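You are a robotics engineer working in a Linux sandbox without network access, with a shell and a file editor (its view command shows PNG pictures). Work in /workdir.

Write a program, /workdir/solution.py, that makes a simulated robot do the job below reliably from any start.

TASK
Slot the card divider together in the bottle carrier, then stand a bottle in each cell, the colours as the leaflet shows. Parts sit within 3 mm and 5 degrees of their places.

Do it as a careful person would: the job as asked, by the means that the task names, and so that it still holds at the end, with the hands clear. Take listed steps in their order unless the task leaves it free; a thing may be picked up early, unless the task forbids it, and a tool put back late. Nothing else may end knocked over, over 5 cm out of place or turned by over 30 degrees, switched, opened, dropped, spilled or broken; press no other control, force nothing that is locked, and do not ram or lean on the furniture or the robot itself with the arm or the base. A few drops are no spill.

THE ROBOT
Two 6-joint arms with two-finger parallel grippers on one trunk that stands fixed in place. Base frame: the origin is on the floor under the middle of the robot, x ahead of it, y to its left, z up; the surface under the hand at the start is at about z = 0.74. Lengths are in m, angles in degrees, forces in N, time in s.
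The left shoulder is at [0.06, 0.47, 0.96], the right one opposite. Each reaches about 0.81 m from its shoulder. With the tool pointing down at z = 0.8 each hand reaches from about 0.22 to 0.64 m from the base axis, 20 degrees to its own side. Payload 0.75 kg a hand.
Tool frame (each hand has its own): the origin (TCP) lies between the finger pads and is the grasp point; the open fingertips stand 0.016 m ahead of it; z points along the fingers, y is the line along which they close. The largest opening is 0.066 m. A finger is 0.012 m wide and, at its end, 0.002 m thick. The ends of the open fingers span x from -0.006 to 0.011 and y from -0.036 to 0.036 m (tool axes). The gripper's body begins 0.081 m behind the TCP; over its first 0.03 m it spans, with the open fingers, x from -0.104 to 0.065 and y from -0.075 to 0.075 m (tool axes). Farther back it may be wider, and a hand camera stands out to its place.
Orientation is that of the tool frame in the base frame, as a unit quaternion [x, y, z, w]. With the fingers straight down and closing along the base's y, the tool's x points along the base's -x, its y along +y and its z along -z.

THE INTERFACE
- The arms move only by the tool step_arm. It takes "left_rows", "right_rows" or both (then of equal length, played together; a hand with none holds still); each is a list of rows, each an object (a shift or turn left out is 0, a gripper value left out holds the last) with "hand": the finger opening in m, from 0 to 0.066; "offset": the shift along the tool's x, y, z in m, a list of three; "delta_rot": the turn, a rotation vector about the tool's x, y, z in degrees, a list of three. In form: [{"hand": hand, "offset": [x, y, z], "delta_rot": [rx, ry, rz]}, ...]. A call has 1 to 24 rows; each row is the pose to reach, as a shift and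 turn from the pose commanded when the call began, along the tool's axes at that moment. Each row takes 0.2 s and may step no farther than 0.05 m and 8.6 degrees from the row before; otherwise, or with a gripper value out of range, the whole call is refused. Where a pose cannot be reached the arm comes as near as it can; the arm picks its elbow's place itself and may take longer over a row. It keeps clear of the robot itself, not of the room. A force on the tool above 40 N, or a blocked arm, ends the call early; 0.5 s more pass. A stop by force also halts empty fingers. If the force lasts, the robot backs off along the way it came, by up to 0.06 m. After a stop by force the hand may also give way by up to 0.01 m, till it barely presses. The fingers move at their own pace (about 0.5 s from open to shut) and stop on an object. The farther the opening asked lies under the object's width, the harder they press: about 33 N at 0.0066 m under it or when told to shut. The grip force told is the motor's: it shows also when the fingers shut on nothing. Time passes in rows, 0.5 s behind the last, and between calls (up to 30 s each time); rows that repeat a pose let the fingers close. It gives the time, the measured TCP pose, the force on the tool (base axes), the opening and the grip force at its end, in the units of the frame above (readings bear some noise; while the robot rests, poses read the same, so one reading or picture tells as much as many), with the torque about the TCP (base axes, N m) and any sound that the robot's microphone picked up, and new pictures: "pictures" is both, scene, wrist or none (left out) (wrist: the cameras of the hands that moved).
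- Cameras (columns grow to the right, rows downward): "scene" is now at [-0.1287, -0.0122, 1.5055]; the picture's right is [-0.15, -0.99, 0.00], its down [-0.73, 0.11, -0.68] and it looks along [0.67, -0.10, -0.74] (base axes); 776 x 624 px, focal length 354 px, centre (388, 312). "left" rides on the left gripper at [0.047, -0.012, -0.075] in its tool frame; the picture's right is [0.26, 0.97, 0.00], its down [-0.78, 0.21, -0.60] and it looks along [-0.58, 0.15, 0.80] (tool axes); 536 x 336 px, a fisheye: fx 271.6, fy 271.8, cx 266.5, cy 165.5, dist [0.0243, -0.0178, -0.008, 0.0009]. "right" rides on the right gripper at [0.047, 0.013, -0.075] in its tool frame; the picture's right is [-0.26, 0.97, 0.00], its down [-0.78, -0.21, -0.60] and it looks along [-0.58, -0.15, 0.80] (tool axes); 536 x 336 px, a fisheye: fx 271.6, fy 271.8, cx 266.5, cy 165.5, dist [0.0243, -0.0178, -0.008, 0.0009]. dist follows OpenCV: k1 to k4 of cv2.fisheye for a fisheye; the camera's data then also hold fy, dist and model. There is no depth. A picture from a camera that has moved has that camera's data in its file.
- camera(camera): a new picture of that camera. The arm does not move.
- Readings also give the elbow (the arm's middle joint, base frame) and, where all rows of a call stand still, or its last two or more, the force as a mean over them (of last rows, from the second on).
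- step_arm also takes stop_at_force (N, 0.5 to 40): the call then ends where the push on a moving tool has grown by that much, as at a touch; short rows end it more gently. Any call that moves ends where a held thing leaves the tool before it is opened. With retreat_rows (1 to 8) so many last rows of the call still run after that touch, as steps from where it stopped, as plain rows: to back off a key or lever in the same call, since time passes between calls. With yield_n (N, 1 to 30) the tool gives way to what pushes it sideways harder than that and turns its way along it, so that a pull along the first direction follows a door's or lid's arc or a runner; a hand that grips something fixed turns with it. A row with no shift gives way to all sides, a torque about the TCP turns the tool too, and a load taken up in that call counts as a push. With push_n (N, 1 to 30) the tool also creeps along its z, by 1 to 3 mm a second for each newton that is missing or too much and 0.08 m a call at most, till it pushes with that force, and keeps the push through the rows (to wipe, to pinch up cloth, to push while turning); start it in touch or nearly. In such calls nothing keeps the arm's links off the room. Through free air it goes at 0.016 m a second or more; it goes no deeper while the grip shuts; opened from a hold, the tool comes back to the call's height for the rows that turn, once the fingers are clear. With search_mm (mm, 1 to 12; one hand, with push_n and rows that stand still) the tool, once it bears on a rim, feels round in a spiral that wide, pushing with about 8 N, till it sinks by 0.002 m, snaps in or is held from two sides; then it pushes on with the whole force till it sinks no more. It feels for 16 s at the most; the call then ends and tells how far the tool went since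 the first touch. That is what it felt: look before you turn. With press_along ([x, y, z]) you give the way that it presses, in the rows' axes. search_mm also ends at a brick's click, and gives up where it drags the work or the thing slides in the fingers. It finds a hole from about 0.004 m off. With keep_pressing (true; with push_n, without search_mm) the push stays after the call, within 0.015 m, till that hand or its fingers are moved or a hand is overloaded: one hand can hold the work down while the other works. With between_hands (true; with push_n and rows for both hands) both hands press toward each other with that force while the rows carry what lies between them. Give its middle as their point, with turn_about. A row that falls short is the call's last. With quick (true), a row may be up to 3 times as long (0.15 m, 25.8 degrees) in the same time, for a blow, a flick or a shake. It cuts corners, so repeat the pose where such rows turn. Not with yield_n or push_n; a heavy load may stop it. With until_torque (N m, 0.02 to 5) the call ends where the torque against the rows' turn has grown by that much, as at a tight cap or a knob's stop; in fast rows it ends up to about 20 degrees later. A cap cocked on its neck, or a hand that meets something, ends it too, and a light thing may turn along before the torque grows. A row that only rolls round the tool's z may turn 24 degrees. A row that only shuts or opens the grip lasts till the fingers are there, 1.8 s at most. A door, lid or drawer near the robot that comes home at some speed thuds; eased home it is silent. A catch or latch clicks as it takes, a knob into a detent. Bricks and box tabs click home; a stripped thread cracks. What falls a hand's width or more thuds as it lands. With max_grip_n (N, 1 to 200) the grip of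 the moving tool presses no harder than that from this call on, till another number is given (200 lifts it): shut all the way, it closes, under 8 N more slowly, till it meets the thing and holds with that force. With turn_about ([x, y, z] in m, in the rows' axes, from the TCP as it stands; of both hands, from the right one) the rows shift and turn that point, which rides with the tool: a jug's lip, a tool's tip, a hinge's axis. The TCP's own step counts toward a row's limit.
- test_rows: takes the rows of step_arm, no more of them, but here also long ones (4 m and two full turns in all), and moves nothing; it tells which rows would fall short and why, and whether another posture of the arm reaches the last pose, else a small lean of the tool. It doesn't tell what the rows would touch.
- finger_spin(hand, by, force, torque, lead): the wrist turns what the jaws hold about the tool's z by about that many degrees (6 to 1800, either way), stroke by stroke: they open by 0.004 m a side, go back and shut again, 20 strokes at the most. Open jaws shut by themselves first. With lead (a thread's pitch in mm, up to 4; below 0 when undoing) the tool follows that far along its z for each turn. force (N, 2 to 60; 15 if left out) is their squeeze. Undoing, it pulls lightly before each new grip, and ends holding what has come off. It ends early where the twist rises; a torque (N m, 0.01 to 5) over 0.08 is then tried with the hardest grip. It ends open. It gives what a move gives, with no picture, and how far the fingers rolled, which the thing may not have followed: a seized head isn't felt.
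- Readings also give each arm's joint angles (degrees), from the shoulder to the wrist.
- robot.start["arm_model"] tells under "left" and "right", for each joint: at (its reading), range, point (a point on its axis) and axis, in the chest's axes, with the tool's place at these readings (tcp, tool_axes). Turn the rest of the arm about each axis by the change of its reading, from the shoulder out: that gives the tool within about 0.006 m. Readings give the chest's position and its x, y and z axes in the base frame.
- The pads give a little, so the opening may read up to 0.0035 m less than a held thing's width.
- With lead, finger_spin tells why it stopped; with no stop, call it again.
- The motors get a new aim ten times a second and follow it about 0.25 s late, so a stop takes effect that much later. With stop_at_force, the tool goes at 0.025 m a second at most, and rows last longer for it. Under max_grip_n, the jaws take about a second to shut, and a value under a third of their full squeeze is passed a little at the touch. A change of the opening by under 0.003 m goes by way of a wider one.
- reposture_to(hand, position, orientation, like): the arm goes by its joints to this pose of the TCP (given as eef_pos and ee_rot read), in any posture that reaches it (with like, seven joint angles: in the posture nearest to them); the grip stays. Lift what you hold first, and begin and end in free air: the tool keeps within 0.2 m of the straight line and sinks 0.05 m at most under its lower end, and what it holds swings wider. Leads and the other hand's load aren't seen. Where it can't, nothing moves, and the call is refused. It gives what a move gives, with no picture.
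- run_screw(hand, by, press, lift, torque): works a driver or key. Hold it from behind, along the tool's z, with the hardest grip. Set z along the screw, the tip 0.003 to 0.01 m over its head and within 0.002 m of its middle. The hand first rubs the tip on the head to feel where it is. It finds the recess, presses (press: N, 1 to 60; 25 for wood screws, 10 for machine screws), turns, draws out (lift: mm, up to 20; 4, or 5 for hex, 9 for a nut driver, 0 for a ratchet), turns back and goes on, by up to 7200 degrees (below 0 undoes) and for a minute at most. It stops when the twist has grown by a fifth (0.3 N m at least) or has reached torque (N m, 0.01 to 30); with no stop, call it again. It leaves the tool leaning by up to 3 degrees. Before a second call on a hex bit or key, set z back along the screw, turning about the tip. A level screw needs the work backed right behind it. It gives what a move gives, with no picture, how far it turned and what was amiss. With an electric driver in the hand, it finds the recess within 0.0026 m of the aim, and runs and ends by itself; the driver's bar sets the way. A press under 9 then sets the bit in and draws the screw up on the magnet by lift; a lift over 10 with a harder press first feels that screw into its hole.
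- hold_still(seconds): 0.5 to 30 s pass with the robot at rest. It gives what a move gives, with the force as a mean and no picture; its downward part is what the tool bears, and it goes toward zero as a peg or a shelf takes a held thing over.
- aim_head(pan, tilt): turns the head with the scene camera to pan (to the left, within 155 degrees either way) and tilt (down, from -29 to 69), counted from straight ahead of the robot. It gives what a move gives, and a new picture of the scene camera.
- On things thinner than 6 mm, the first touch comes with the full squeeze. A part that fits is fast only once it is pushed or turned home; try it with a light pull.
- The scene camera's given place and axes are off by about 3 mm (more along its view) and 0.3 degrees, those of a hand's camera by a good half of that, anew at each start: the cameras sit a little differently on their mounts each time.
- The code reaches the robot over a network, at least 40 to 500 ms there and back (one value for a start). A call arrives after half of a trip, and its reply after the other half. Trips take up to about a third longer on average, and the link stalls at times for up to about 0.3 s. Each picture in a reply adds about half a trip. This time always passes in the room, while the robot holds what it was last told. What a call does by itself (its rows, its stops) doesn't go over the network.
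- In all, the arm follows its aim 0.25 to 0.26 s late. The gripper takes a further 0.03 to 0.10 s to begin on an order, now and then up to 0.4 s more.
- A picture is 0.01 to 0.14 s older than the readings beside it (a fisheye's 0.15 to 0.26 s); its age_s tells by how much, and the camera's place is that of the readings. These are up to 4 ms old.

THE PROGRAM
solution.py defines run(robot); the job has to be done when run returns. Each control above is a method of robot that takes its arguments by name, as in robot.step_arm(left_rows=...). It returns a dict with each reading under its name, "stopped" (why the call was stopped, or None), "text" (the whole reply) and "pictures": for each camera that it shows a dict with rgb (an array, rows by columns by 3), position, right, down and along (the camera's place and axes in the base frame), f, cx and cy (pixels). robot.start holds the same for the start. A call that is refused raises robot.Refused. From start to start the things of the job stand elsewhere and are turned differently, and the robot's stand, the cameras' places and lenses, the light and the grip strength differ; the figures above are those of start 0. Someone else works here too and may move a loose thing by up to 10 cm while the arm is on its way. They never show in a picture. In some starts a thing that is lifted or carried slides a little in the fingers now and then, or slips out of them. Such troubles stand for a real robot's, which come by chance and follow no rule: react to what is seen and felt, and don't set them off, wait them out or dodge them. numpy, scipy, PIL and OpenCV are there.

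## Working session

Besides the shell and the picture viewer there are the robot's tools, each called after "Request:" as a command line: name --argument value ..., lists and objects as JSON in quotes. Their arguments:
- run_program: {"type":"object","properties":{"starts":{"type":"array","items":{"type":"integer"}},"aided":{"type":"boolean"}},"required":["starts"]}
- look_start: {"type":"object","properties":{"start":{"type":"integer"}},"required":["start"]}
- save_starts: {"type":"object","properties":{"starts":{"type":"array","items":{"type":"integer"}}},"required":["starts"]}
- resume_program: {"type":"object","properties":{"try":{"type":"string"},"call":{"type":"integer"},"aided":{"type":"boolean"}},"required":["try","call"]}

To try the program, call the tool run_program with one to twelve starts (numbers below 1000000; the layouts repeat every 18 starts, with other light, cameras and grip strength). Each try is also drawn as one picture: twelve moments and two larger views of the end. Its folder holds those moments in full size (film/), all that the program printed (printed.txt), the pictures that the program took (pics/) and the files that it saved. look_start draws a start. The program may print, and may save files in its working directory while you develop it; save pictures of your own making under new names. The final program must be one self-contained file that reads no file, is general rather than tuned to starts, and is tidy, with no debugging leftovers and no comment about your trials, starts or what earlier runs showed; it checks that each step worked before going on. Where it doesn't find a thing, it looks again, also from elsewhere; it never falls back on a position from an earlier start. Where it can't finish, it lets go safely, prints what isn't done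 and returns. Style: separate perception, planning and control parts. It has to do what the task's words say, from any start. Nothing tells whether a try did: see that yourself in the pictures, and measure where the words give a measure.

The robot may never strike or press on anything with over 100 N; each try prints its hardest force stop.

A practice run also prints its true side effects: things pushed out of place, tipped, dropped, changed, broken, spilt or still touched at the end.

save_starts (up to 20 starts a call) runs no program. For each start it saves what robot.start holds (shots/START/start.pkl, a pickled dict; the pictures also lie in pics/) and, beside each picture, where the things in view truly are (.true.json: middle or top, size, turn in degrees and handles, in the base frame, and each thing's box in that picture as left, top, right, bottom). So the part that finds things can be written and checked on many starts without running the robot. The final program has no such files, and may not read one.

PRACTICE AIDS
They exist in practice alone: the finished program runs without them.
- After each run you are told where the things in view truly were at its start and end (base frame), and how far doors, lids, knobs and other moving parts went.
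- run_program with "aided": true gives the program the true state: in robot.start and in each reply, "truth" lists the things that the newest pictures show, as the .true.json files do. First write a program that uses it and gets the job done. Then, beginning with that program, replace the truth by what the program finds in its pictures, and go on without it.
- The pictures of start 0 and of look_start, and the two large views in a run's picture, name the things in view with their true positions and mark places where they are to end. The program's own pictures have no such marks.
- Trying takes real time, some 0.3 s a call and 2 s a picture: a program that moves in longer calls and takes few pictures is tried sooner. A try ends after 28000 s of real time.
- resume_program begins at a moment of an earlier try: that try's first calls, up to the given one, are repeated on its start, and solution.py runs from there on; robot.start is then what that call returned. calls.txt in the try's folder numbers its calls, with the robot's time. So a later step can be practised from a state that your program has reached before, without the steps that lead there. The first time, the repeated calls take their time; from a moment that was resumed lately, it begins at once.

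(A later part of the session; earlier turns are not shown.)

Request:
run_program --starts '[316,314,208,106,109,205,320,321,322,323,324,325]' --aided true

```text
start 316: the program ran to its end; ended at 1050 s after 636 calls; force stops 0; side effects: none; picture: runs/030_start316/film.png
truly, at the start (base frame, m): long divider strip middle [0.64, 0.23, 0.781], turned -90.0 degrees; short divider strip middle [0.5, 0.15, 0.781], turned 0.0 degrees; short divider strip middle [0.5, 0.22, 0.781], turned 0.0 degrees; short divider strip middle [0.5, 0.29, 0.781], turned 0.0 degrees; miniature bottle middle [0.549, -0.342, 0.809], turned -122.0 degrees; miniature bottle middle [0.638, -0.557, 0.809], turned 147.0 degrees; miniature bottle middle [0.397, -0.512, 0.809], turned -106.0 degrees; miniature bottle middle [0.642, -0.232, 0.809], turned 165.0 degrees; miniature bottle middle [0.686, -0.109, 0.809], turned 98.0 degrees; miniature bottle middle [0.508, -0.427, 0.809], turned 166.0 degrees; miniature bottle middle [0.382, -0.351, 0.809], turned -114.0 degrees; miniature bottle middle [0.426, -0.208, 0.809], turned 79.0 degrees; bottle carrier middle [0.515, -0.05, 0.769], turned -90.0 degrees
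truly, at the end (base frame, m): long divider strip middle [0.492, -0.022, 0.787], turned -107.0 degrees; short divider strip middle [0.492, -0.023, 0.787], turned -17.0 degrees; short divider strip middle [0.478, -0.071, 0.787], turned -17.0 degrees; short divider strip middle [0.506, 0.025, 0.787], turned -17.0 degrees; miniature bottle middle [0.489, 0.057, 0.815], turned -38.0 degrees; miniature bottle middle [0.494, -0.101, 0.815], turned -159.0 degrees; miniature bottle middle [0.508, -0.053, 0.815], turned -81.0 degrees; miniature bottle middle [0.476, 0.009, 0.815], turned -172.0 degrees; miniature bottle middle [0.523, -0.005, 0.815], turned 132.0 degrees; miniature bottle middle [0.461, -0.04, 0.815], turned -111.0 degrees; miniature bottle middle [0.446, -0.087, 0.815], turned -60.0 degrees; miniature bottle middle [0.538, 0.042, 0.815], turned 154.0 degrees
Trouble: the short strip is blocked on its way into the middle slot.
Trouble: the short strip is blocked on its way into the middle slot.
Done: the divider and all bottles are in place.

start 314: the program ran to its end; ended at 1176 s after 583 calls; force stops 0; side effects: none; picture: runs/030_start314/film.png
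truly, at the start (base frame, m): long divider strip middle [0.59, 0.18, 0.781], turned -90.0 degrees; short divider strip middle [0.45, 0.1, 0.781], turned 0.0 degrees; short divider strip middle [0.45, 0.17, 0.781], turned 0.0 degrees; short divider strip middle [0.45, 0.24, 0.781], turned 0.0 degrees; miniature bottle middle [0.285, -0.098, 0.809], turned 90.0 degrees; miniature bottle middle [0.357, -0.344, 0.809], turned -5.0 degrees; miniature bottle middle [0.553, -0.518, 0.809], turned 11.0 degrees; miniature bottle middle [0.587, -0.322, 0.809], turned -165.0 degrees; miniature bottle middle [0.591, -0.238, 0.809], turned 85.0 degrees; miniature bottle middle [0.462, -0.426, 0.809], turned -119.0 degrees; miniature bottle middle [0.713, -0.407, 0.809], turned -46.0 degrees; miniature bottle middle [0.354, 0.022, 0.809], turned 102.0 degrees; bottle carrier middle [0.465, -0.1, 0.769], turned -90.0 degrees
truly, at the end (base frame, m): long divider strip middle [0.467, -0.102, 0.787], turned -90.0 degrees; short divider strip middle [0.467, -0.052, 0.787], turned 0.0 degrees; short divider strip middle [0.467, -0.102, 0.787], turned -180.0 degrees; short divider strip middle [0.468, -0.152, 0.787], turned -179.0 degrees; miniature bottle middle [0.493, -0.177, 0.815], turned 60.0 degrees; miniature bottle middle [0.443, -0.026, 0.815], turned 26.0 degrees; miniature bottle middle [0.492, -0.126, 0.815], turned 54.0 degrees; miniature bottle middle [0.442, -0.077, 0.815], turned -134.0 degrees; miniature bottle middle [0.491, -0.077, 0.815], turned 107.0 degrees; miniature bottle middle [0.443, -0.129, 0.815], turned -112.0 degrees; miniature bottle middle [0.443, -0.178, 0.815], turned 4.0 degrees; miniature bottle middle [0.492, -0.026, 0.815], turned 93.0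 degrees
Done: the divider and all bottles are in place.

start 208: the program ran to its end; ended at 930 s after 561 calls; force stops 0; side effects: none; picture: runs/030_start208/film.png
truly, at the start (base frame, m): long divider strip middle [0.64, 0.23, 0.781], turned -90.0 degrees; short divider strip middle [0.5, 0.15, 0.781], turned 0.0 degrees; short divider strip middle [0.5, 0.22, 0.781], turned 0.0 degrees; short divider strip middle [0.5, 0.29, 0.781], turned 0.0 degrees; miniature bottle middle [0.549, -0.342, 0.809], turned -122.0 degrees; miniature bottle middle [0.638, -0.557, 0.809], turned 147.0 degrees; miniature bottle middle [0.397, -0.512, 0.809], turned -106.0 degrees; miniature bottle middle [0.642, -0.232, 0.809], turned 165.0 degrees; miniature bottle middle [0.686, -0.109, 0.809], turned 98.0 degrees; miniature bottle middle [0.508, -0.427, 0.809], turned 166.0 degrees; miniature bottle middle [0.382, -0.351, 0.809], turned -114.0 degrees; miniature bottle middle [0.426, -0.208, 0.809], turned 79.0 degrees; bottle carrier middle [0.515, -0.05, 0.769], turned -90.0 degrees
truly, at the end (base frame, m): long divider strip middle [0.517, -0.049, 0.787], turned -90.0 degrees; short divider strip middle [0.516, -0.049, 0.787], turned 0.0 degrees; short divider strip middle [0.516, -0.099, 0.787], turned 180.0 degrees; short divider strip middle [0.516, 0.0, 0.787], turned 0.0 degrees; miniature bottle middle [0.492, 0.026, 0.815], turned -72.0 degrees; miniature bottle middle [0.54, -0.123, 0.815], turned -163.0 degrees; miniature bottle middle [0.541, -0.075, 0.815], turned -96.0 degrees; miniature bottle middle [0.492, -0.024, 0.815], turned -175.0 degrees; miniature bottle middle [0.541, -0.025, 0.815], turned 129.0 degrees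; miniature bottle middle [0.492, -0.074, 0.815], turned 167.0 degrees; miniature bottle middle [0.492, -0.124, 0.815], turned -63.0 degrees; miniature bottle middle [0.542, 0.026, 0.815], turned 129.0 degrees
Done: the divider and all bottles are in place.

start 106: the program ran to its end; ended at 1098 s after 595 calls; force stops 0; side effects: none; picture: runs/030_start106/film.png
truly, at the start (base frame, m): long divider strip middle [0.59, 0.28, 0.781], turned -90.0 degrees; short divider strip middle [0.45, 0.2, 0.781], turned 0.0 degrees; short divider strip middle [0.45, 0.27, 0.781], turned 0.0 degrees; short divider strip middle [0.45, 0.34, 0.781], turned 0.0 degrees; miniature bottle middle [0.577, 0.08, 0.809], turned 77.0 degrees; miniature bottle middle [0.545, -0.503, 0.809], turned -25.0 degrees; miniature bottle middle [0.452, -0.551, 0.809], turned -74.0 degrees; miniature bottle middle [0.642, -0.195, 0.809], turned 69.0 degrees; miniature bottle middle [0.56, -0.253, 0.809], turned -34.0 degrees; miniature bottle middle [0.383, -0.254, 0.809], turned 126.0 degrees; miniature bottle middle [0.237, -0.274, 0.809], turned -14.0 degrees; miniature bottle middle [0.624, -0.065, 0.809], turned 20.0 degrees; bottle carrier middle [0.465, 0.0, 0.769], turned -90.0 degrees
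truly, at the end (base frame, m): long divider strip middle [0.459, 0.007, 0.787], turned -92.0 degrees; short divider strip middle [0.459, 0.007, 0.787], turned -3.0 degrees; short divider strip middle [0.457, -0.043, 0.787], turned -3.0 degrees; short divider strip middle [0.461, 0.057, 0.787], turned 178.0 degrees; miniature bottle middle [0.436, 0.081, 0.815], turned 44.0 degrees; miniature bottle middle [0.482, -0.069, 0.815], turned 12.0 degrees; miniature bottle middle [0.483, -0.019, 0.815], turned -48.0 degrees; miniature bottle middle [0.435, 0.034, 0.815], turned 97.0 degrees; miniature bottle middle [0.485, 0.03, 0.815], turned -37.0 degrees; miniature bottle middle [0.434, -0.018, 0.815], turned -177.0 degrees; miniature bottle middle [0.431, -0.067, 0.815], turned 14.0 degrees; miniature bottle middle [0.489, 0.08, 0.815], turned 59.0 degrees
Trouble: the short strip is blocked on its way into the middle slot.
Trouble: the left arm stopped: stopped in row 1 (left hand): the held thing left the tool; the commanded pose is now the measured one.
Done: the divider and all bottles are in place.

start 109: the program ran to its end; ended at 488 s after 239 calls; force stops 0; side effects: none; picture: runs/030_start109/film.png
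truly, at the start (base frame, m): long divider strip middle [0.59, 0.28, 0.781], turned -90.0 degrees; short divider strip middle [0.45, 0.2, 0.781], turned 0.0 degrees; short divider strip middle [0.45, 0.27, 0.781], turned 0.0 degrees; short divider strip middle [0.45, 0.34, 0.781], turned 0.0 degrees; miniature bottle middle [0.588, -0.142, 0.809], turned -107.0 degrees; miniature bottle middle [0.33, -0.125, 0.809], turned -29.0 degrees; miniature bottle middle [0.419, -0.222, 0.809], turned 77.0 degrees; miniature bottle middle [0.596, -0.074, 0.809], turned -4.0 degrees; miniature bottle middle [0.384, -0.506, 0.809], turned -108.0 degrees; miniature bottle middle [0.4, -0.383, 0.809], turned 31.0 degrees; miniature bottle middle [0.54, -0.284, 0.809], turned 173.0 degrees; miniature bottle middle [0.498, -0.191, 0.809], turned 0.0 degrees; bottle carrier middle [0.465, 0.0, 0.769], turned -90.0 degrees
truly, at the end (base frame, m): long divider strip middle [0.466, 0.001, 0.787], turned -90.0 degrees; short divider strip middle [0.465, 0.001, 0.787], turned 0.0 degrees; short divider strip middle [0.45, 0.27, 0.781], turned 0.0 degrees; short divider strip middle [0.45, 0.34, 0.781], turned 0.0 degrees; miniature bottle middle [0.588, -0.142, 0.809], turned -107.0 degrees; miniature bottle middle [0.33, -0.125, 0.809], turned -29.0 degrees; miniature bottle middle [0.419, -0.222, 0.809], turned 77.0 degrees; miniature bottle middle [0.596, -0.074, 0.809], turned -4.0 degrees; miniature bottle middle [0.384, -0.506, 0.809], turned -108.0 degrees; miniature bottle middle [0.4, -0.383, 0.809], turned 31.0 degrees; miniature bottle middle [0.54, -0.284, 0.809], turned 173.0 degrees; miniature bottle middle [0.498, -0.191, 0.809], turned 0.0 degrees
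Trouble: the left arm does not reach.
Trouble: the left arm does not reach.
Trouble: the left arm does not reach.
Trouble: the left arm does not reach.
Trouble: the left arm does not reach.
Trouble: the left arm does not reach.
Trouble: the left arm does not reach.
Not done: nothing sits in the right slot, left slot, back cell 2, back cell 3, back cell 1, back cell 4, front cell 2, front cell 3, front cell 1, front cell 4.

start 205: the program ran to its end; ended at 1073 s after 552 calls; force stops 0; side effects: none; picture: runs/030_start205/film.png
truly, at the start (base frame, m): long divider strip middle [0.64, 0.23, 0.781], turned -90.0 degrees; short divider strip middle [0.5, 0.15, 0.781], turned 0.0 degrees; short divider strip middle [0.5, 0.22, 0.781], turned 0.0 degrees; short divider strip middle [0.5, 0.29, 0.781], turned 0.0 degrees; miniature bottle middle [0.249, -0.348, 0.809], turned -130.0 degrees; miniature bottle middle [0.572, -0.562, 0.809], turned 137.0 degrees; miniature bottle middle [0.324, -0.54, 0.809], turned 123.0 degrees; miniature bottle middle [0.626, -0.171, 0.809], turned -13.0 degrees; miniature bottle middle [0.391, -0.132, 0.809], turned -117.0 degrees; miniature bottle middle [0.595, -0.369, 0.809], turned -168.0 degrees; miniature bottle middle [0.448, -0.258, 0.809], turned 130.0 degrees; miniature bottle middle [0.305, -0.227, 0.809], turned -77.0 degrees; bottle carrier middle [0.515, -0.05, 0.769], turned -90.0 degrees
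truly, at the end (base frame, m): long divider strip middle [0.516, -0.05, 0.787], turned -90.0 degrees; short divider strip middle [0.516, -0.051, 0.787], turned -180.0 degrees; short divider strip middle [0.516, -0.1, 0.787], turned -180.0 degrees; short divider strip middle [0.516, -0.001, 0.787], turned 0.0 degrees; miniature bottle middle [0.49, 0.026, 0.815], turned -100.0 degrees; miniature bottle middle [0.543, -0.127, 0.815], turned 166.0 degrees; miniature bottle middle [0.543, -0.076, 0.815], turned 140.0 degrees; miniature bottle middle [0.491, -0.025, 0.815], turned 7.0 degrees; miniature bottle middle [0.541, -0.026, 0.815], turned -85.0 degrees; miniature bottle middle [0.493, -0.076, 0.815], turned -161.0 degrees; miniature bottle middle [0.492, -0.126, 0.815], turned 110.0 degrees; miniature bottle middle [0.541, 0.025, 0.815], turned -3.0 degrees
Done: the divider and all bottles are in place.

start 320: the program ran to its end; ended at 332 s after 174 calls; force stops 0; side effects: none; picture: runs/030_start320/film.png
truly, at the start (base frame, m): long divider strip middle [0.59, 0.38, 0.781], turned -90.0 degrees; short divider strip middle [0.45, 0.3, 0.781], turned 0.0 degrees; short divider strip middle [0.45, 0.37, 0.781], turned 0.0 degrees; short divider strip middle [0.45, 0.44, 0.781], turned 0.0 degrees; miniature bottle middle [0.337, -0.144, 0.809], turned -52.0 degrees; miniature bottle middle [0.451, -0.34, 0.809], turned 89.0 degrees; miniature bottle middle [0.306, 0.089, 0.809], turned 36.0 degrees; miniature bottle middle [0.519, -0.109, 0.809], turned -94.0 degrees; miniature bottle middle [0.597, 0.024, 0.809], turned -89.0 degrees; miniature bottle middle [0.246, -0.223, 0.809], turned 91.0 degrees; miniature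 bottle middle [0.684, -0.221, 0.809], turned 92.0 degrees; miniature bottle middle [0.583, -0.219, 0.809], turned -16.0 degrees; bottle carrier middle [0.465, 0.1, 0.769], turned -90.0 degrees
truly, at the end (base frame, m): long divider strip middle [0.463, 0.099, 0.787], turned -90.0 degrees; short divider strip middle [0.452, 0.3, 0.781], turned 0.0 degrees; short divider strip middle [0.45, 0.37, 0.781], turned 0.0 degrees; short divider strip middle [0.45, 0.44, 0.781], turned 0.0 degrees; miniature bottle middle [0.337, -0.144, 0.809], turned -52.0 degrees; miniature bottle middle [0.451, -0.34, 0.809], turned 89.0 degrees; miniature bottle middle [0.306, 0.088, 0.809], turned 37.0 degrees; miniature bottle middle [0.519, -0.109, 0.809], turned -94.0 degrees; miniature bottle middle [0.597, 0.024, 0.809], turned -89.0 degrees; miniature bottle middle [0.246, -0.223, 0.809], turned 91.0 degrees; miniature bottle middle [0.684, -0.221, 0.809], turned 92.0 degrees; miniature bottle middle [0.583, -0.219, 0.809], turned -16.0 degrees
Trouble: the short strip is blocked on its way into the middle slot.
Trouble: no way to fill the middle slot.
Trouble: no way to fill the middle slot.
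Trouble: no way to fill the middle slot.
Trouble: no way to fill the middle slot.
Trouble: no way to fill the middle slot.
Trouble: no way to fill the middle slot.
Not done: nothing sits in the middle slot, right slot, left slot, back cell 2, back cell 3, back cell 1, back cell 4, front cell 2, front cell 3, front cell 1, front cell 4.

start 321: the program ran to its end; ended at 1217 s after 595 calls; force stops 0; side effects: none; picture: runs/030_start321/film.png
truly, at the start (base frame, m): long divider strip middle [0.69, 0.28, 0.781], turned -90.0 degrees; short divider strip middle [0.55, 0.2, 0.781], turned 0.0 degrees; short divider strip middle [0.55, 0.27, 0.781], turned 0.0 degrees; short divider strip middle [0.55, 0.34, 0.781], turned 0.0 degrees; miniature bottle middle [0.624, -0.464, 0.809], turned 99.0 degrees; miniature bottle middle [0.635, -0.232, 0.809], turned -171.0 degrees; miniature bottle middle [0.354, -0.246, 0.809], turned -6.0 degrees; miniature bottle middle [0.363, -0.348, 0.809], turned 115.0 degrees; miniature bottle middle [0.699, -0.052, 0.809], turned -17.0 degrees; miniature bottle middle [0.534, -0.223, 0.809], turned 54.0 degrees; miniature bottle middle [0.362, -0.114, 0.809], turned 116.0 degrees; miniature bottle middle [0.735, 0.127, 0.809], turned 161.0 degrees; bottle carrier middle [0.565, 0.0, 0.769], turned -90.0 degrees
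truly, at the end (base frame, m): long divider strip middle [0.566, 0.0, 0.787], turned -90.0 degrees; short divider strip middle [0.566, 0.0, 0.787], turned 0.0 degrees; short divider strip middle [0.566, -0.05, 0.787], turned -180.0 degrees; short divider strip middle [0.566, 0.05, 0.787], turned 0.0 degrees; miniature bottle middle [0.591, -0.073, 0.815], turned 109.0 degrees; miniature bottle middle [0.54, 0.074, 0.815], turned -68.0 degrees; miniature bottle middle [0.542, 0.025, 0.815], turned 56.0 degrees; miniature bottle middle [0.59, -0.025, 0.815], turned 86.0 degrees; miniature bottle middle [0.59, 0.026, 0.815], turned 3.0 degrees; miniature bottle middle [0.541, -0.026, 0.815], turned 44.0 degrees; miniature bottle middle [0.592, 0.075, 0.815], turned 148.0 degrees; miniature bottle middle [0.54, -0.076, 0.815], turned 73.0 degrees
Trouble: not seen where expected: clear bottle.
Done: the divider and all bottles are in place.

start 322: the program ran to its end; ended at 957 s after 521 calls; force stops 0; side effects: none; picture: runs/030_start322/film.png
truly, at the start (base frame, m): long divider strip middle [0.59, 0.28, 0.781], turned -90.0 degrees; short divider strip middle [0.45, 0.2, 0.781], turned 0.0 degrees; short divider strip middle [0.45, 0.27, 0.781], turned 0.0 degrees; short divider strip middle [0.45, 0.34, 0.781], turned 0.0 degrees; miniature bottle middle [0.577, 0.08, 0.809], turned 77.0 degrees; miniature bottle middle [0.545, -0.503, 0.809], turned -25.0 degrees; miniature bottle middle [0.452, -0.551, 0.809], turned -74.0 degrees; miniature bottle middle [0.642, -0.195, 0.809], turned 69.0 degrees; miniature bottle middle [0.56, -0.253, 0.809], turned -34.0 degrees; miniature bottle middle [0.383, -0.254, 0.809], turned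 126.0 degrees; miniature bottle middle [0.237, -0.274, 0.809], turned -14.0 degrees; miniature bottle middle [0.624, -0.065, 0.809], turned 20.0 degrees; bottle carrier middle [0.465, 0.0, 0.769], turned -90.0 degrees; leaflet middle [0.795, 0.005, 0.873], turned -93.0 degrees
truly, at the end (base frame, m): long divider strip middle [0.467, -0.001, 0.787], turned -90.0 degrees; short divider strip middle [0.467, -0.001, 0.787], turned -1.0 degrees; short divider strip middle [0.467, -0.051, 0.787], turned 0.0 degrees; short divider strip middle [0.467, 0.049, 0.787], turned -180.0 degrees; miniature bottle middle [0.442, 0.072, 0.815], turned 67.0 degrees; miniature bottle middle [0.49, -0.076, 0.815], turned 5.0 degrees; miniature bottle middle [0.492, -0.026, 0.815], turned -46.0 degrees; miniature bottle middle [0.442, 0.024, 0.815], turned 89.0 degrees; miniature bottle middle [0.492, 0.022, 0.815], turned 16.0 degrees; miniature bottle middle [0.443, -0.025, 0.815], turned 176.0 degrees; miniature bottle middle [0.442, -0.076, 0.815], turned 6.0 degrees; miniature bottle middle [0.493, 0.073, 0.815], turned 49.0 degrees
Done: the divider and all bottles are in place.

start 323: the program ran to its end; ended at 918 s after 567 calls; force stops 0; side effects: none; picture: runs/030_start323/film.png
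truly, at the start (base frame, m): long divider strip middle [0.64, 0.28, 0.781], turned -90.0 degrees; short divider strip middle [0.5, 0.2, 0.781], turned 0.0 degrees; short divider strip middle [0.5, 0.27, 0.781], turned 0.0 degrees; short divider strip middle [0.5, 0.34, 0.781], turned 0.0 degrees; miniature bottle middle [0.649, -0.026, 0.809], turned -48.0 degrees; miniature bottle middle [0.624, -0.476, 0.809], turned -143.0 degrees; miniature bottle middle [0.357, -0.009, 0.809], turned 47.0 degrees; miniature bottle middle [0.496, -0.294, 0.809], turned 13.0 degrees; miniature bottle middle [0.598, -0.314, 0.809], turned 173.0 degrees; miniature bottle middle [0.546, -0.199, 0.809], turned 113.0 degrees; miniature bottle middle [0.341, -0.31, 0.809], turned 108.0 degrees; miniature bottle middle [0.647, 0.052, 0.809], turned -17.0 degrees; bottle carrier middle [0.515, 0.0, 0.769], turned -90.0 degrees
truly, at the end (base frame, m): long divider strip middle [0.507, 0.003, 0.787], turned -92.0 degrees; short divider strip middle [0.507, 0.002, 0.787], turned -2.0 degrees; short divider strip middle [0.505, -0.047, 0.787], turned -2.0 degrees; short divider strip middle [0.509, 0.052, 0.787], turned 178.0 degrees; miniature bottle middle [0.483, 0.078, 0.815], turned 40.0 degrees; miniature bottle middle [0.528, -0.072, 0.815], turned -115.0 degrees; miniature bottle middle [0.484, 0.028, 0.815], turned 76.0 degrees; miniature bottle middle [0.532, -0.024, 0.815], turned -10.0 degrees; miniature bottle middle [0.481, -0.022, 0.815], turned -179.0 degrees; miniature bottle middle [0.533, 0.027, 0.815], turned 161.0 degrees; miniature bottle middle [0.48, -0.071, 0.815], turned 156.0 degrees; miniature bottle middle [0.536, 0.076, 0.815], turned -49.0 degrees
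Trouble: the short strip is blocked on its way into the middle slot.
Done: the divider and all bottles are in place.

start 324: the program ran to its end; ended at 849 s after 527 calls; force stops 0; side effects: none; picture: runs/030_start324/film.png
truly, at the start (base frame, m): long divider strip middle [0.59, 0.28, 0.781], turned -90.0 degrees; short divider strip middle [0.45, 0.2, 0.781], turned 0.0 degrees; short divider strip middle [0.45, 0.27, 0.781], turned 0.0 degrees; short divider strip middle [0.45, 0.34, 0.781], turned 0.0 degrees; miniature bottle middle [0.623, -0.017, 0.809], turned 0.0 degrees; miniature bottle middle [0.443, -0.308, 0.809], turned -84.0 degrees; miniature bottle middle [0.475, -0.397, 0.809], turned -82.0 degrees; miniature bottle middle [0.536, -0.238, 0.809], turned -70.0 degrees; miniature bottle middle [0.635, -0.168, 0.809], turned 117.0 degrees; miniature bottle middle [0.262, -0.214, 0.809], turned 23.0 degrees; miniature bottle middle [0.356, -0.423, 0.809], turned -129.0 degrees; miniature bottle middle [0.293, -0.337, 0.809], turned 124.0 degrees; bottle carrier middle [0.465, 0.0, 0.769], turned -90.0 degrees
truly, at the end (base frame, m): long divider strip middle [0.466, -0.001, 0.787], turned -90.0 degrees; short divider strip middle [0.466, -0.002, 0.787], turned 0.0 degrees; short divider strip middle [0.466, -0.051, 0.787], turned 0.0 degrees; short divider strip middle [0.466, 0.048, 0.787], turned 0.0 degrees; miniature bottle middle [0.44, 0.074, 0.815], turned -21.0 degrees; miniature bottle middle [0.489, -0.078, 0.815], turned -83.0 degrees; miniature bottle middle [0.491, -0.027, 0.815], turned -82.0 degrees; miniature bottle middle [0.442, 0.024, 0.815], turned -20.0 degrees; miniature bottle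 middle [0.49, 0.024, 0.815], turned 136.0 degrees; miniature bottle middle [0.441, -0.026, 0.815], turned 62.0 degrees; miniature bottle middle [0.441, -0.076, 0.815], turned -60.0 degrees; miniature bottle middle [0.49, 0.073, 0.815], turned 173.0 degrees
Done: the divider and all bottles are in place.

start 325: the program ran to its end; ended at 1106 s after 602 calls; force stops 0; side effects: none; picture: runs/030_start325/film.png
truly, at the start (base frame, m): long divider strip middle [0.59, 0.28, 0.781], turned -90.0 degrees; short divider strip middle [0.45, 0.2, 0.781], turned 0.0 degrees; short divider strip middle [0.45, 0.27, 0.781], turned 0.0 degrees; short divider strip middle [0.45, 0.34, 0.781], turned 0.0 degrees; miniature bottle middle [0.588, -0.142, 0.809], turned -107.0 degrees; miniature bottle middle [0.33, -0.125, 0.809], turned -29.0 degrees; miniature bottle middle [0.419, -0.223, 0.809], turned 77.0 degrees; miniature bottle middle [0.596, -0.074, 0.809], turned -4.0 degrees; miniature bottle middle [0.384, -0.506, 0.809], turned -108.0 degrees; miniature bottle middle [0.4, -0.383, 0.809], turned 31.0 degrees; miniature bottle middle [0.54, -0.284, 0.809], turned 173.0 degrees; miniature bottle middle [0.498, -0.191, 0.809], turned 0.0 degrees; bottle carrier middle [0.465, 0.0, 0.769], turned -90.0 degrees
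truly, at the end (base frame, m): long divider strip middle [0.462, -0.005, 0.787], turned -91.0 degrees; short divider strip middle [0.462, -0.006, 0.787], turned -1.0 degrees; short divider strip middle [0.46, -0.056, 0.787], turned 179.0 degrees; short divider strip middle [0.463, 0.044, 0.787], turned 179.0 degrees; miniature bottle middle [0.484, -0.082, 0.815], turned -88.0 degrees; miniature bottle middle [0.439, 0.069, 0.815], turned -9.0 degrees; miniature bottle middle [0.485, -0.03, 0.815], turned 55.0 degrees; miniature bottle middle [0.439, 0.02, 0.815], turned -6.0 degrees; miniature bottle middle [0.436, -0.03, 0.815], turned -19.0 degrees; miniature bottle middle [0.487, 0.019, 0.815], turned 110.0 degrees; miniature bottle middle [0.436, -0.081, 0.815], turned -148.0 degrees; miniature bottle middle [0.488, 0.068, 0.815], turned 47.0 degrees
Trouble: the short strip is blocked on its way into the right slot.
Done: the divider and all bottles are in place.
```

```bash
cd /workdir; grep RETRIES runs/030*/trace.txt | sed 's/runs.//; s/.trace.txt//'; for s in 323 325; do echo == $s; n=$(grep -n "blocked" runs/030_start$s/trace.txt | head -1 | cut -d: -f1); sed -n "$((n-23)),$((n))p" runs/030_start$s/trace.txt | sed 's/| mat.*//; s/ q \[.*//' | cut -c1-150; done
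```

```text
030_start109:[214 441s] RETRIES short 5 77
030_start316:[192 328s] RETRIES short 5 54
030_start316:[203 341s] RETRIES short 10 48
030_start316:[275 447s] RETRIES short 5 54
030_start322:[119 241s] RETRIES short 5 48
030_start323:[215 361s] RETRIES short 5 54
030_start324:[221 374s] RETRIES bottle 5 79
== 323
[130 250s]   look True short strip [0.91, 0.67] err[ 0.5 -0.1 -0.3] lean 0.6/0 | carrier [0.9, 0.87] true[0.515, -0.001]-90 off[10.5 -0.7  0.5] 
[130 250s]       miss [-1.4 -0.9 14.6] [-0.6 -0.9 13.7]
[131 253s]     mv l 7 [495.1  -1.8 890.1] e [-0.5 -0.4  0.7  0.2  0.1  0.1] F [0.5, 0.4, 1.9]
[131 253s]       miss [ 0.2 -0.7  0.7] [ 0.  -0.7  0.5]
[132 254s]     mv l 4 [501.1  -1.8 880.9] e [-0.3 -0.3  1.5 -0.4 -0.3  0.1] F [-4.8, 5.4, 1.6]
[132 254s]       miss [0.8 0.  1.4] [0.7 0.1 1.9]
[135 256s]   look True short strip [0.89, 0.89] err[ 0.4 -0.2 -0.4] lean 5.6/5 | carrier [0.9, 0.92] true[0.515, -0.001]-90 off[10.4 -1.1  0.5] 
[136 258s]     mv l 4 [504.4  -2.2 870.5] e [-1.5 -1.4  4.9 -0.4 -0.3 -0.3] F [-5.1, 6.7, 3.0]
[136 258s]       miss [ 1.7 -1.1  4.7] [ 2.3 -1.   5.3]
[137 259s]     mv l 2 [501.4  -2.2 881.5] e [ 0.9 -0.2 -2.   0.1  0.   0.1] F [1.8, -1.5, -2.7]
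[140 260s]   look True short strip [0.95, 0.82] err[0.3 0.4 0.5] lean 5.6/6 | carrier [0.91, 0.89] true[0.514, 0.0]-90 off[10.2 -1.8 -0.5] 
[141 263s]     mv l 4 [503.8  -1.3 870.7] e [-2.4 -3.1  4.1 -0.3 -0.4 -0.4] F [-7.2, 5.7, 2.7]
[141 263s]       miss [ 2.6 -1.6  3.9] [ 3.3 -1.6  4.5]
[142 264s]     mv l 2 [500.4  -2.  881.7] e [-0.3 -0.8 -4.2  0.3  0.2 -0.2] F [0.8, -1.9, -3.9]
[145 265s]   look True short strip [0.95, 0.86] err[0.5 0.5 0.3] lean 5.9/6 | carrier [0.89, 0.9] true[0.512, 0.001]-91 off[10.1 -1.6 -0.5] 
[146 268s]     mv l 5 [502.6   1.  870.7] e [-3.8 -4.   3.4 -0.1 -0.2 -0.2] F [-6.0, 6.2, 2.4]
[146 268s]       miss [ 2.3 -2.6  3.3] [ 2.6 -2.5  3.7]
[147 269s]     mv l 2 [498.6  -0.7 881.7] e [-0.2 -0.3 -2.6 -0.1  0.3 -0. ] F [1.4, -2.9, -2.5]
[150 270s]   look True short strip [0.95, 0.84] err[-0.5 -0.4 -0. ] lean 5.9/6 | carrier [0.89, 0.88] true[0.509, 0.002]-92 off[11.1 -1.1 -0.5] 
[151 273s]     mv l 5 [501.6   3.8 870.8] e [-4.9 -4.2  4.  -0.3 -0.2 -0.6] F [-6.7, 6.0, 2.8]
[151 273s]       miss [ 1.9 -2.7  3.9] [ 2.8 -2.7  4.2]
[152 274s]     mv l 2 [496.7   1.4 881.8] e [-0.1 -0.2 -2.6  0.1  0.2  0. ] F [0.7, -3.9, -3.1]
[155 275s]   look True short strip [0.91, 0.92] err[-0.3  0.3  0. ] lean 6.1/6 | carrier [0.88, 0.84] true[0.508, 0.003]-93 off[10.2 -0.6 -0.5] 
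[155 275s] !! Trouble: the short strip is blocked on its way into the middle slot.
== 325
[148 300s]   look True short strip [0.96, 0.79] err[ 0.3  0.8 -0.3] lean 0.1/0 | carrier [0.96, 0.9] true[0.466, -0.001]-90 off[-0.6  1.6  0.5] 
[148 300s]       miss [ 2.3 -1.   1.2] [ 2.3 -1.   1.2]
[149 303s]     mv l 4 [436.9 -49.7 890.7] e [-1.3 -1.1  0.7 -0.1  0.1 -0.1] F [0.3, -1.5, 0.1]
[149 303s]       miss [ 1.2 -1.4  0.8] [ 1.3 -1.4  0.6]
[150 305s]     mv l 4 [442.9 -49.7 881.3] e [ 0.4 -0.9  1.5  0.1 -0.2 -0.3] F [-3.8, 7.0, 0.4]
[150 305s]       miss [0.7 0.6 1.4] [1.2 0.7 1.7]
[153 306s]   look True short strip [0.98, 0.93] err[-0.4  0.3 -0.1] lean 5.9/6 | carrier [0.96, 0.91] true[0.466, -0.001]-90 off[-1.4  1.4  0.5] 
[154 309s]     mv l 4 [445.2 -49.9 870. ] e [-1.9 -2.6  5.9 -0.5 -0.5 -0.3] F [-6.5, 8.2, 4.9]
[154 309s]       miss [ 3.  -1.3  5.7] [ 3.6 -1.2  6.5]
[155 310s]     mv l 2 [442.2 -49.9 881. ] e [ 0.2 -0.8 -0.8 -0.4 -0.2  0. ] F [4.4, -8.3, -2.8]
[158 312s]   look True short strip [0.97, 0.95] err[-0.2  0.3  1. ] lean 5.9/6 | carrier [0.96, 0.84] true[0.465, -0.001]-90 off[-0.9  2.2 -0.5] 
[159 315s]     mv l 4 [444.8 -47.9 869.9] e [-3.4 -2.2  5.3  0.  -0.3 -0.3] F [-5.9, 8.6, 3.1]
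[159 315s]       miss [ 1.  -2.6  5.1] [ 1.4 -2.6  5.6]
[160 316s]     mv l 2 [441.4 -49.  880.9] e [-1.2 -0.2 -1.6  0.3  0.2  0.2] F [-1.1, 0.2, -2.3]
[163 318s]   look True short strip [0.98, 0.91] err[-0.1  0.6  0.2] lean 5.8/6 | carrier [0.96, 0.85] true[0.464, 0.001]-92 off[-1.1  1.6 -0.5] 
[164 321s]     mv l 4 [443.8 -45.8 870. ] e [-3.9 -3.2  5.3 -0.2 -0.3 -0.5] F [-6.4, 8.2, 4.1]
[164 321s]       miss [ 1.8 -2.   5.2] [ 2.7 -2.   5.8]
[165 322s]     mv l 2 [439.5 -47.2 881. ] e [-1.  -0.2 -3.5  0.1  0.3  0.1] F [-0.3, -0.4, -1.9]
[168 323s]   look True short strip [0.96, 0.89] err[0.4 0.5 0.3] lean 6.2/6 | carrier [0.96, 0.84] true[0.462, 0.002]-93 off[-0.8  2.  -0.5] 
[169 328s]     mv l 5 [441.7 -43.3 869.8] e [-4.6 -4.6  5.6 -0.3 -0.4 -0.6] F [-5.6, 6.7, 4.7]
[169 328s]       miss [ 2.7 -1.9  5.4] [ 3.8 -1.8  6. ]
[170 329s]     mv l 2 [436.6 -45.3 880.8] e [ 0.3 -1.7 -3.6 -0.3  0.  -0.2] F [1.8, -5.3, -2.4]
[173 330s]   look True short strip [0.97, 0.9] err[ 0.2 -0.6  0.1] lean 6.1/6 | carrier [0.95, 0.87] true[0.461, 0.002]-93 off[-0.7  2.3 -0.5] 
[173 330s] !! Trouble: the short strip is blocked on its way into the right slot.
```

```bash
cd /workdir; sed -n 1,32p src/b_shapes.py; for s in 109 320 106; do echo == $s; n=$(grep -n "Trouble" runs/030_start$s/trace.txt | head -1 | cut -d: -f1); sed -n "$((n-20)),$((n+4))p" runs/030_start$s/trace.txt | sed 's/| mat.*//' | cut -c1-150; done
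```

```text
@dataclass(eq=False)
class Thing:
    """A part counts as fallen from when it is found lying till a hand has it by its top again."""
    kind: str
    pose: np.ndarray
    colour: str = ""
    fallen: bool = False

    @property
    def name(self):
        return f"{self.colour} {self.kind}{' strip' * (self.kind in STRIPS)}".strip()

    @property
    def top(self):
        return carry(self.pose, Z * SIZE[self.kind][2])

    @property
    def middle(self):
        return (self.pose[:3, 3] + self.top) / 2

    @property
    def lies(self):
        return lean(self.pose) > 35 * DEG

    @property
    def stands_on_table(self):
        return not self.lies and abs(self.pose[2, 3] - TABLE) < MM

    def solids(self):
        """Blocks that make up the thing: (pose of the middle, half sizes, rounding of the upright edges)."""
== 109
[131 293s]   look True short strip [0.93, 0.77] err[-0.6  0.1 -0.1] lean 0.1/0 | carrier [0.98, 0.93] true[0.465, -0.001]-90 off[-2.2  6.2  0.5] 
[131 293s] SEAT short strip middle slot 0.7 [-0.5  0.2  0.4] err[-0.6  0.1 -0.1] lean 0.1/0
[131 293s] PLAN 0.2s ('short strip', array([447.3, 275.5, 740. ]), 'right slot', [('left', 35, 4.3)])
[132 299s]     mv l 13 [418.3 275.5 974. ] e [ 0.5 -0.3 -0.1 -0.1  0.   0.2] F [2.2, -2.0, 0.1] q [-39.  -2. 116.  34.  44. 120.]
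[134 301s]   look True short strip [0.94] err[-1.1 -0.7 -0.5] lean 0.0/0 moved [-0.   0.1 -0.  -0.1 -0.  -0. ] [-0.6  0.   0.   0.   0.   0.1]
[135 305s]     mv l 9 [417.7 275.4 847. ] e [-0.2 -0.8 -0.3  0.2  0.1  0.1] F [0.8, -0.3, 1.0] q [-40.  13. 126.  62.  26.  87.]
[137 306s]   look True short strip [0.91] err[ 0.3 -0.4 -0.5] lean 0.0/0 moved [-0.3  0.   0.1  0.   0.   0. ] [ 1.4  0.3 -0.   0.   0.  -0.1]
[138 309s]     mv l 5 [419.1 275.7 812. ] e [-0.7 -0.6 -1.1  0.3  0.3 -0.1] F [-0.2, -1.2, 0.5] q [-39.  19. 127.  76.  23.  72.]
[139 311s]     grip l 0.0 0.002 e [ 0.   0.4 -0.3 -0.1  0.1  0.1] F [-0.3, -0.2, -0.1]
[140 313s]     mv l 7 [418.3 274.8 840.9] e [-0.9 -0.1 -1.5  0.1  0.1 -0.3] F [0.1, 0.3, -1.9] q [-40.  14. 126.  64.  25.  85.]
[141 316s]     mv l 9 [417.4 274.7 972.6] e [-0.9 -0.2 -1.6 -0.   0.3  0.1] F [1.0, -0.6, -2.8] q [-40.  -2. 116.  34.  44. 121.]
[141 316s] PLAN 0.0s ('short strip', array([446. , 274.9, 900.3]), 'right slot', [('left', 35, 3.3)])
[142 321s]     mv r 18 [ 313.3 -552.3 1075.7] e [ 0.4 -0.6 -2.   0.  -0.   0.2] F [2.0, -0.9, 0.7] q [-20. -20. 108.   0.  88. -59.]
[143 325s]     mv l 14 [426.9 -32.4 978.6] e [ 0.1 -0.4 -1.7  0.3  0.2 -0.1] F [-3.1, 6.3, -1.5] q [-64.  55.  24.  32.  86. 118.]
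[144 329s]     mv r 19 [ 508.7 -186.3 1003.3] e [-0.1 -0.3 -0.1  0.1  0.2 -0. ] F [-6.0, -2.4, -2.3] q [ 31.  36.  48.   2.  94. -85.]
[145 331s]     mv l 5 [433.3 -44.9 920.6] e [-0.3 -1.1 -0.7 -0.  -0.  -0.2] F [4.5, -8.1, 0.1] q [-64.  59.  27.  33.  80. 114.]
[148 333s]   look True short strip [0.96, 0.73] err[-0.  -0.1 -0.5] lean 0.8/0 | carrier [0.93, 0.96] true[0.465, -0.001]-90 off[-2.   6.4  0.5] 
[148 333s]       miss [ 1.   0.2 17.4] [ 1.4  0.2 18.7]
[149 337s]     mv l 8 [433.9 -45.1 889.1] e [-0.6 -0.4  1.2 -0.2 -0.1 -0.1] F [0.7, -1.7, 1.2] q [-63.  59.  33.  33.  75. 111.]
[149 337s]       miss [ 0.5 -0.5  1.1] [ 0.8 -0.5  1.3]
[149 337s] !! Trouble: the left arm does not reach.
[150 339s]     mv l 6 [427.3 -33.8 972.1] e [ 0.8 -1.1  3.5 -0.5 -0.2  0. ] F [3.7, -7.8, 0.7] q [-63.  55.  24.  32.  85. 117.]
[152 341s] PLAN 0.2s ('short strip', array([458.1, -36.1, 902.6]), 'right slot', [('left', 34, 3.5)])
[153 344s]     mv l 4 [426.7 -31.  978.1] e [-1.7  1.   5.7  0.   0.1 -0. ] F [-1.6, 4.3, -1.9] q [-63.  54.  25.  32.  87. 118.]
[154 345s]     mv r 4 [ 509.  -186.2 1003.4] e [-0.6  0.2  0.5  0.1  0.2  0. ] F [0.9, 0.9, -0.1] q [ 32.  36.  48.   2.  94. -85.]
== 320
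[125 261s]     mv l 4 [435.4  96.3 864.1] e [-0.6 -0.7 -0.2 -0.2  0.3 -0. ] F [1.9, -3.5, 0.3] q [-52.  33.  84.  27.  53. 115.]
[125 261s]       miss [ 1.  -1.  -0.1] [ 1.  -1.  -0.6]
[126 263s]     mv l 6 [432.9  96.3 845.1] e [ 0.4  0.2  0.8 -0.3 -0.1  0.3] F [0.8, -0.5, 1.9] q [-52.  34.  85.  28.  50. 113.]
[126 263s]       miss [0.2 0.6 0.8] [-0.2  0.6  0.9]
[127 265s]     mv l 6 [432.9  96.3 821.6] e [ 0.8 -1.4 11.2 -0.8 -0.2  0.2] F [-1.6, 3.7, 18.3] q [-52.  35.  86.  29.  48. 112.]
[127 265s]       miss [ 2.5  1.1 11.2] [ 2.1  1.1 11.6]
[128 266s]     mv l 3 [432.9  96.3 845.1] e [-0.5 -0.1 -2.1 -0.   0.1 -0. ] F [0.4, -0.7, -3.4] q [-52.  34.  85.  28.  50. 113.]
[131 267s]   look True short strip [0.75, 0.55] err[-0.  -0.9 -0.4] lean 0.2/0 | carrier [0.94, 0.9] true[0.465, 0.098]-90 off[-1.8 -2.8  0.5] 
[132 271s]     mv l 6 [432.5  96.8 821.3] e [ 0.5 -2.1 12.9 -0.8 -0.4  0.1] F [-0.8, 3.9, 18.1] q [-52.  35.  86.  29.  47. 111.]
[132 271s]       miss [ 2.4  0.6 12.8] [ 2.2  0.6 13.5]
[133 272s]     mv l 3 [432.9  96.  844.8] e [-0.5  0.1 -1.1 -0.   0.   0.1] F [0.0, -0.3, -2.6] q [-52.  34.  85.  28.  50. 113.]
[136 273s]   look True short strip [0.83, 0.5] err[-0.4 -1.  -1.3] lean 0.4/0 | carrier [0.95, 0.9] true[0.464, 0.098]-90 off[-1.2 -2.7  0.5] 
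[137 277s]     mv l 6 [432.2  97.7 821.7] e [ 0.6 -2.  11.6 -0.9 -0.4  0.3] F [-1.4, 3.1, 14.2] q [-52.  35.  86.  29.  48. 112.]
[137 277s]       miss [ 1.7  0.6 11.5] [ 1.2  0.6 12.3]
[138 278s]     mv l 3 [432.8  96.1 845.2] e [-0.7  0.2 -1.9 -0.1  0.   0.2] F [0.2, -1.0, -2.0] q [-52.  34.  85.  28.  50. 113.]
[141 279s]   look True short strip [0.81, 0.5] err[-0.9 -1.  -0.6] lean 0.1/1 | carrier [0.94, 0.91] true[0.464, 0.098]-90 off[-1.5 -2.6  0.5] 
[142 283s]     mv l 6 [431.7  98.3 821.9] e [ 1.4 -2.7 10.8 -0.8 -0.2  0.3] F [-1.2, 2.1, 16.8] q [-52.  35.  86.  29.  48. 112.]
[142 283s]       miss [ 1.6  0.9 10.8] [ 1.2  0.9 11.2]
[143 284s]     mv l 3 [432.4  96.1 845.4] e [-0.3  0.3 -0.7  0.1  0.1  0.1] F [0.4, -0.8, -2.4] q [-52.  34.  85.  28.  51. 113.]
[146 286s]   look True short strip [0.82, 0.5] err[ 0.1 -1.2 -0.5] lean 0.2/1 | carrier [0.94, 0.91] true[0.464, 0.098]-90 off[-1.8 -2.4  0.5] 
[146 286s] !! Trouble: the short strip is blocked on its way into the middle slot.
[147 290s]     mv l 9 [431.8  96.  976.3] e [ 0.1 -0.  -0.5  0.1 -0.   0.1] F [-0.4, 0.3, -2.2] q [-52.  26.  73.  23.  69. 123.]
[149 292s]     mv r 2 [318.1 -77.7 932. ] e [ 0.9  1.2 -0.1 -0.1 -0.1  0.1] F [0.7, 0.4, -1.4] q [ 54.   9. 107.   8.  34.  -3.]
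[150 293s] PLAN 0.1s None
[150 293s] !! Trouble: no way to fill the middle slot.
== 106
[108 231s]       miss [ 0.5 -0.6  0.7] [ 0.6 -0.6  0.4]
[109 233s]     mv l 4 [452.4  -2.6 880.8] e [-0.1 -0.2  1.  -0.1 -0.1 -0.1] F [-2.9, 5.2, 0.2] q [-59.  47.  56.  28.  65. 111.]
[109 233s]       miss [ 0.2 -0.1  0.9] [ 0.5 -0.1  1. ]
[112 234s]   look True short strip [0.89, 0.89] err[-0.9  0.7  0.2] lean 5.8/6 | carrier [0.92, 0.84] true[0.465, -0.001]-90 off[10.3 -1.9  0.5] 
[113 238s]     mv l 4 [455.1  -2.9 870.1] e [-1.7 -1.4  7.  -0.2 -0.3 -0.3] F [-6.0, 6.8, 6.1] q [-59.  48.  55.  28.  64. 110.]
[113 238s]       miss [ 1.5 -1.4  6.8] [ 2.  -1.3  7.3]
[114 239s]     mv l 1 [452.1  -2.9 881.1] e [ 0.2  0.2 -1.7  0.2  0.2  0.2] F [-0.2, 0.7, -2.4] q [-59.  48.  55.  27.  65. 111.]
[117 240s]   look True short strip [0.9, 0.78] err[-0.7  0.   0.6] lean 5.9/6 | carrier [0.91, 0.89] true[0.463, 0.0]-91 off[10.8 -1.6 -0.5] 
[118 244s]     mv l 4 [454.3  -0.8 870.3] e [-2.7 -4.1  6.6 -0.3 -0.3 -0.2] F [-7.5, 8.5, 6.7] q [-59.  48.  55.  27.  64. 111.]
[118 244s]       miss [ 3.8 -1.8  6.5] [ 4.1 -1.8  6.9]
[119 245s]     mv l 2 [450.9  -1.4 881.3] e [-0.1 -1.1 -3.1  0.1 -0.  -0. ] F [4.1, -7.1, -2.3] q [-59.  47.  56.  27.  65. 111.]
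[122 246s]   look True short strip [0.91, 0.85] err[-0.8  0.1  0.7] lean 5.6/6 | carrier [0.91, 0.82] true[0.462, 0.001]-91 off[10.4 -1.3 -0.5] 
[123 250s]     mv l 4 [453.6   1.6 870.1] e [-3.2 -4.8  5.9 -0.6 -0.2 -0.4] F [-5.2, 4.7, 3.6] q [-59.  47.  57.  27.  63. 112.]
[123 250s]       miss [ 3.7 -1.7  5.7] [ 4.4 -1.6  6.1]
[124 251s]     mv l 2 [449.5   0.1 881.1] e [-0.4 -0.1 -3.4  0.3  0.2  0.2] F [0.5, -0.8, -3.2] q [-59.  47.  56.  27.  65. 112.]
[127 252s]   look True short strip [0.92, 0.85] err[-0.6  1.3  1.1] lean 6.1/6 | carrier [0.91, 0.84] true[0.46, 0.005]-92 off[10.3 -2.3 -1.5] 
[128 256s]     mv l 5 [452.3   5.9 869.9] e [-3.4 -5.5  5.6 -0.3 -0.3 -0.6] F [-6.5, 6.3, 3.7] q [-59.  46.  59.  27.  62. 113.]
[128 256s]       miss [ 2.9 -1.   5.4] [ 4. -1.  6.]
[129 257s]     mv l 2 [447.5   3.4 880.9] e [-0.  -1.4 -1.8 -0.1 -0.  -0.2] F [2.7, -5.0, -2.1] q [-59.  45.  59.  27.  63. 113.]
[132 259s]   look True short strip [0.91, 0.87] err[-0.8 -0.   0.7] lean 5.7/6 | carrier [0.94, 0.84] true[0.458, 0.005]-92 off[10.6 -1.2 -0.5] 
[132 259s] !! Trouble: the short strip is blocked on its way into the middle slot.
[133 263s]     mv l 7 [447.1   2.6 976.3] e [-0.4  0.5 -3.4  0.1  0.1  0.1] F [0.5, 0.6, -1.8] q [-59.  42.  46.  24.  77. 120.]
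[135 265s]     mv r 5 [ 486.3 -131.5  932. ] e [ 0.2  0.4 -0.9  0.  -0.1  0.5] F [0.4, 1.2, -1.5] q [ 31.  34.  69.  24.  71. -82.]
[136 266s] PLAN 0.0s ('short strip', array([468.2,   1.9, 899.8]), 'middle slot', [('left', 34, 0.6)])
[137 268s]     mv l 4 [439.7   4.8 979.8] e [ 1.3  0.1 -0.7  0.1  0.1  0.1] F [3.3, -5.9, 0.6] q [-60.  38.  54.  30.  72. 115.]
```

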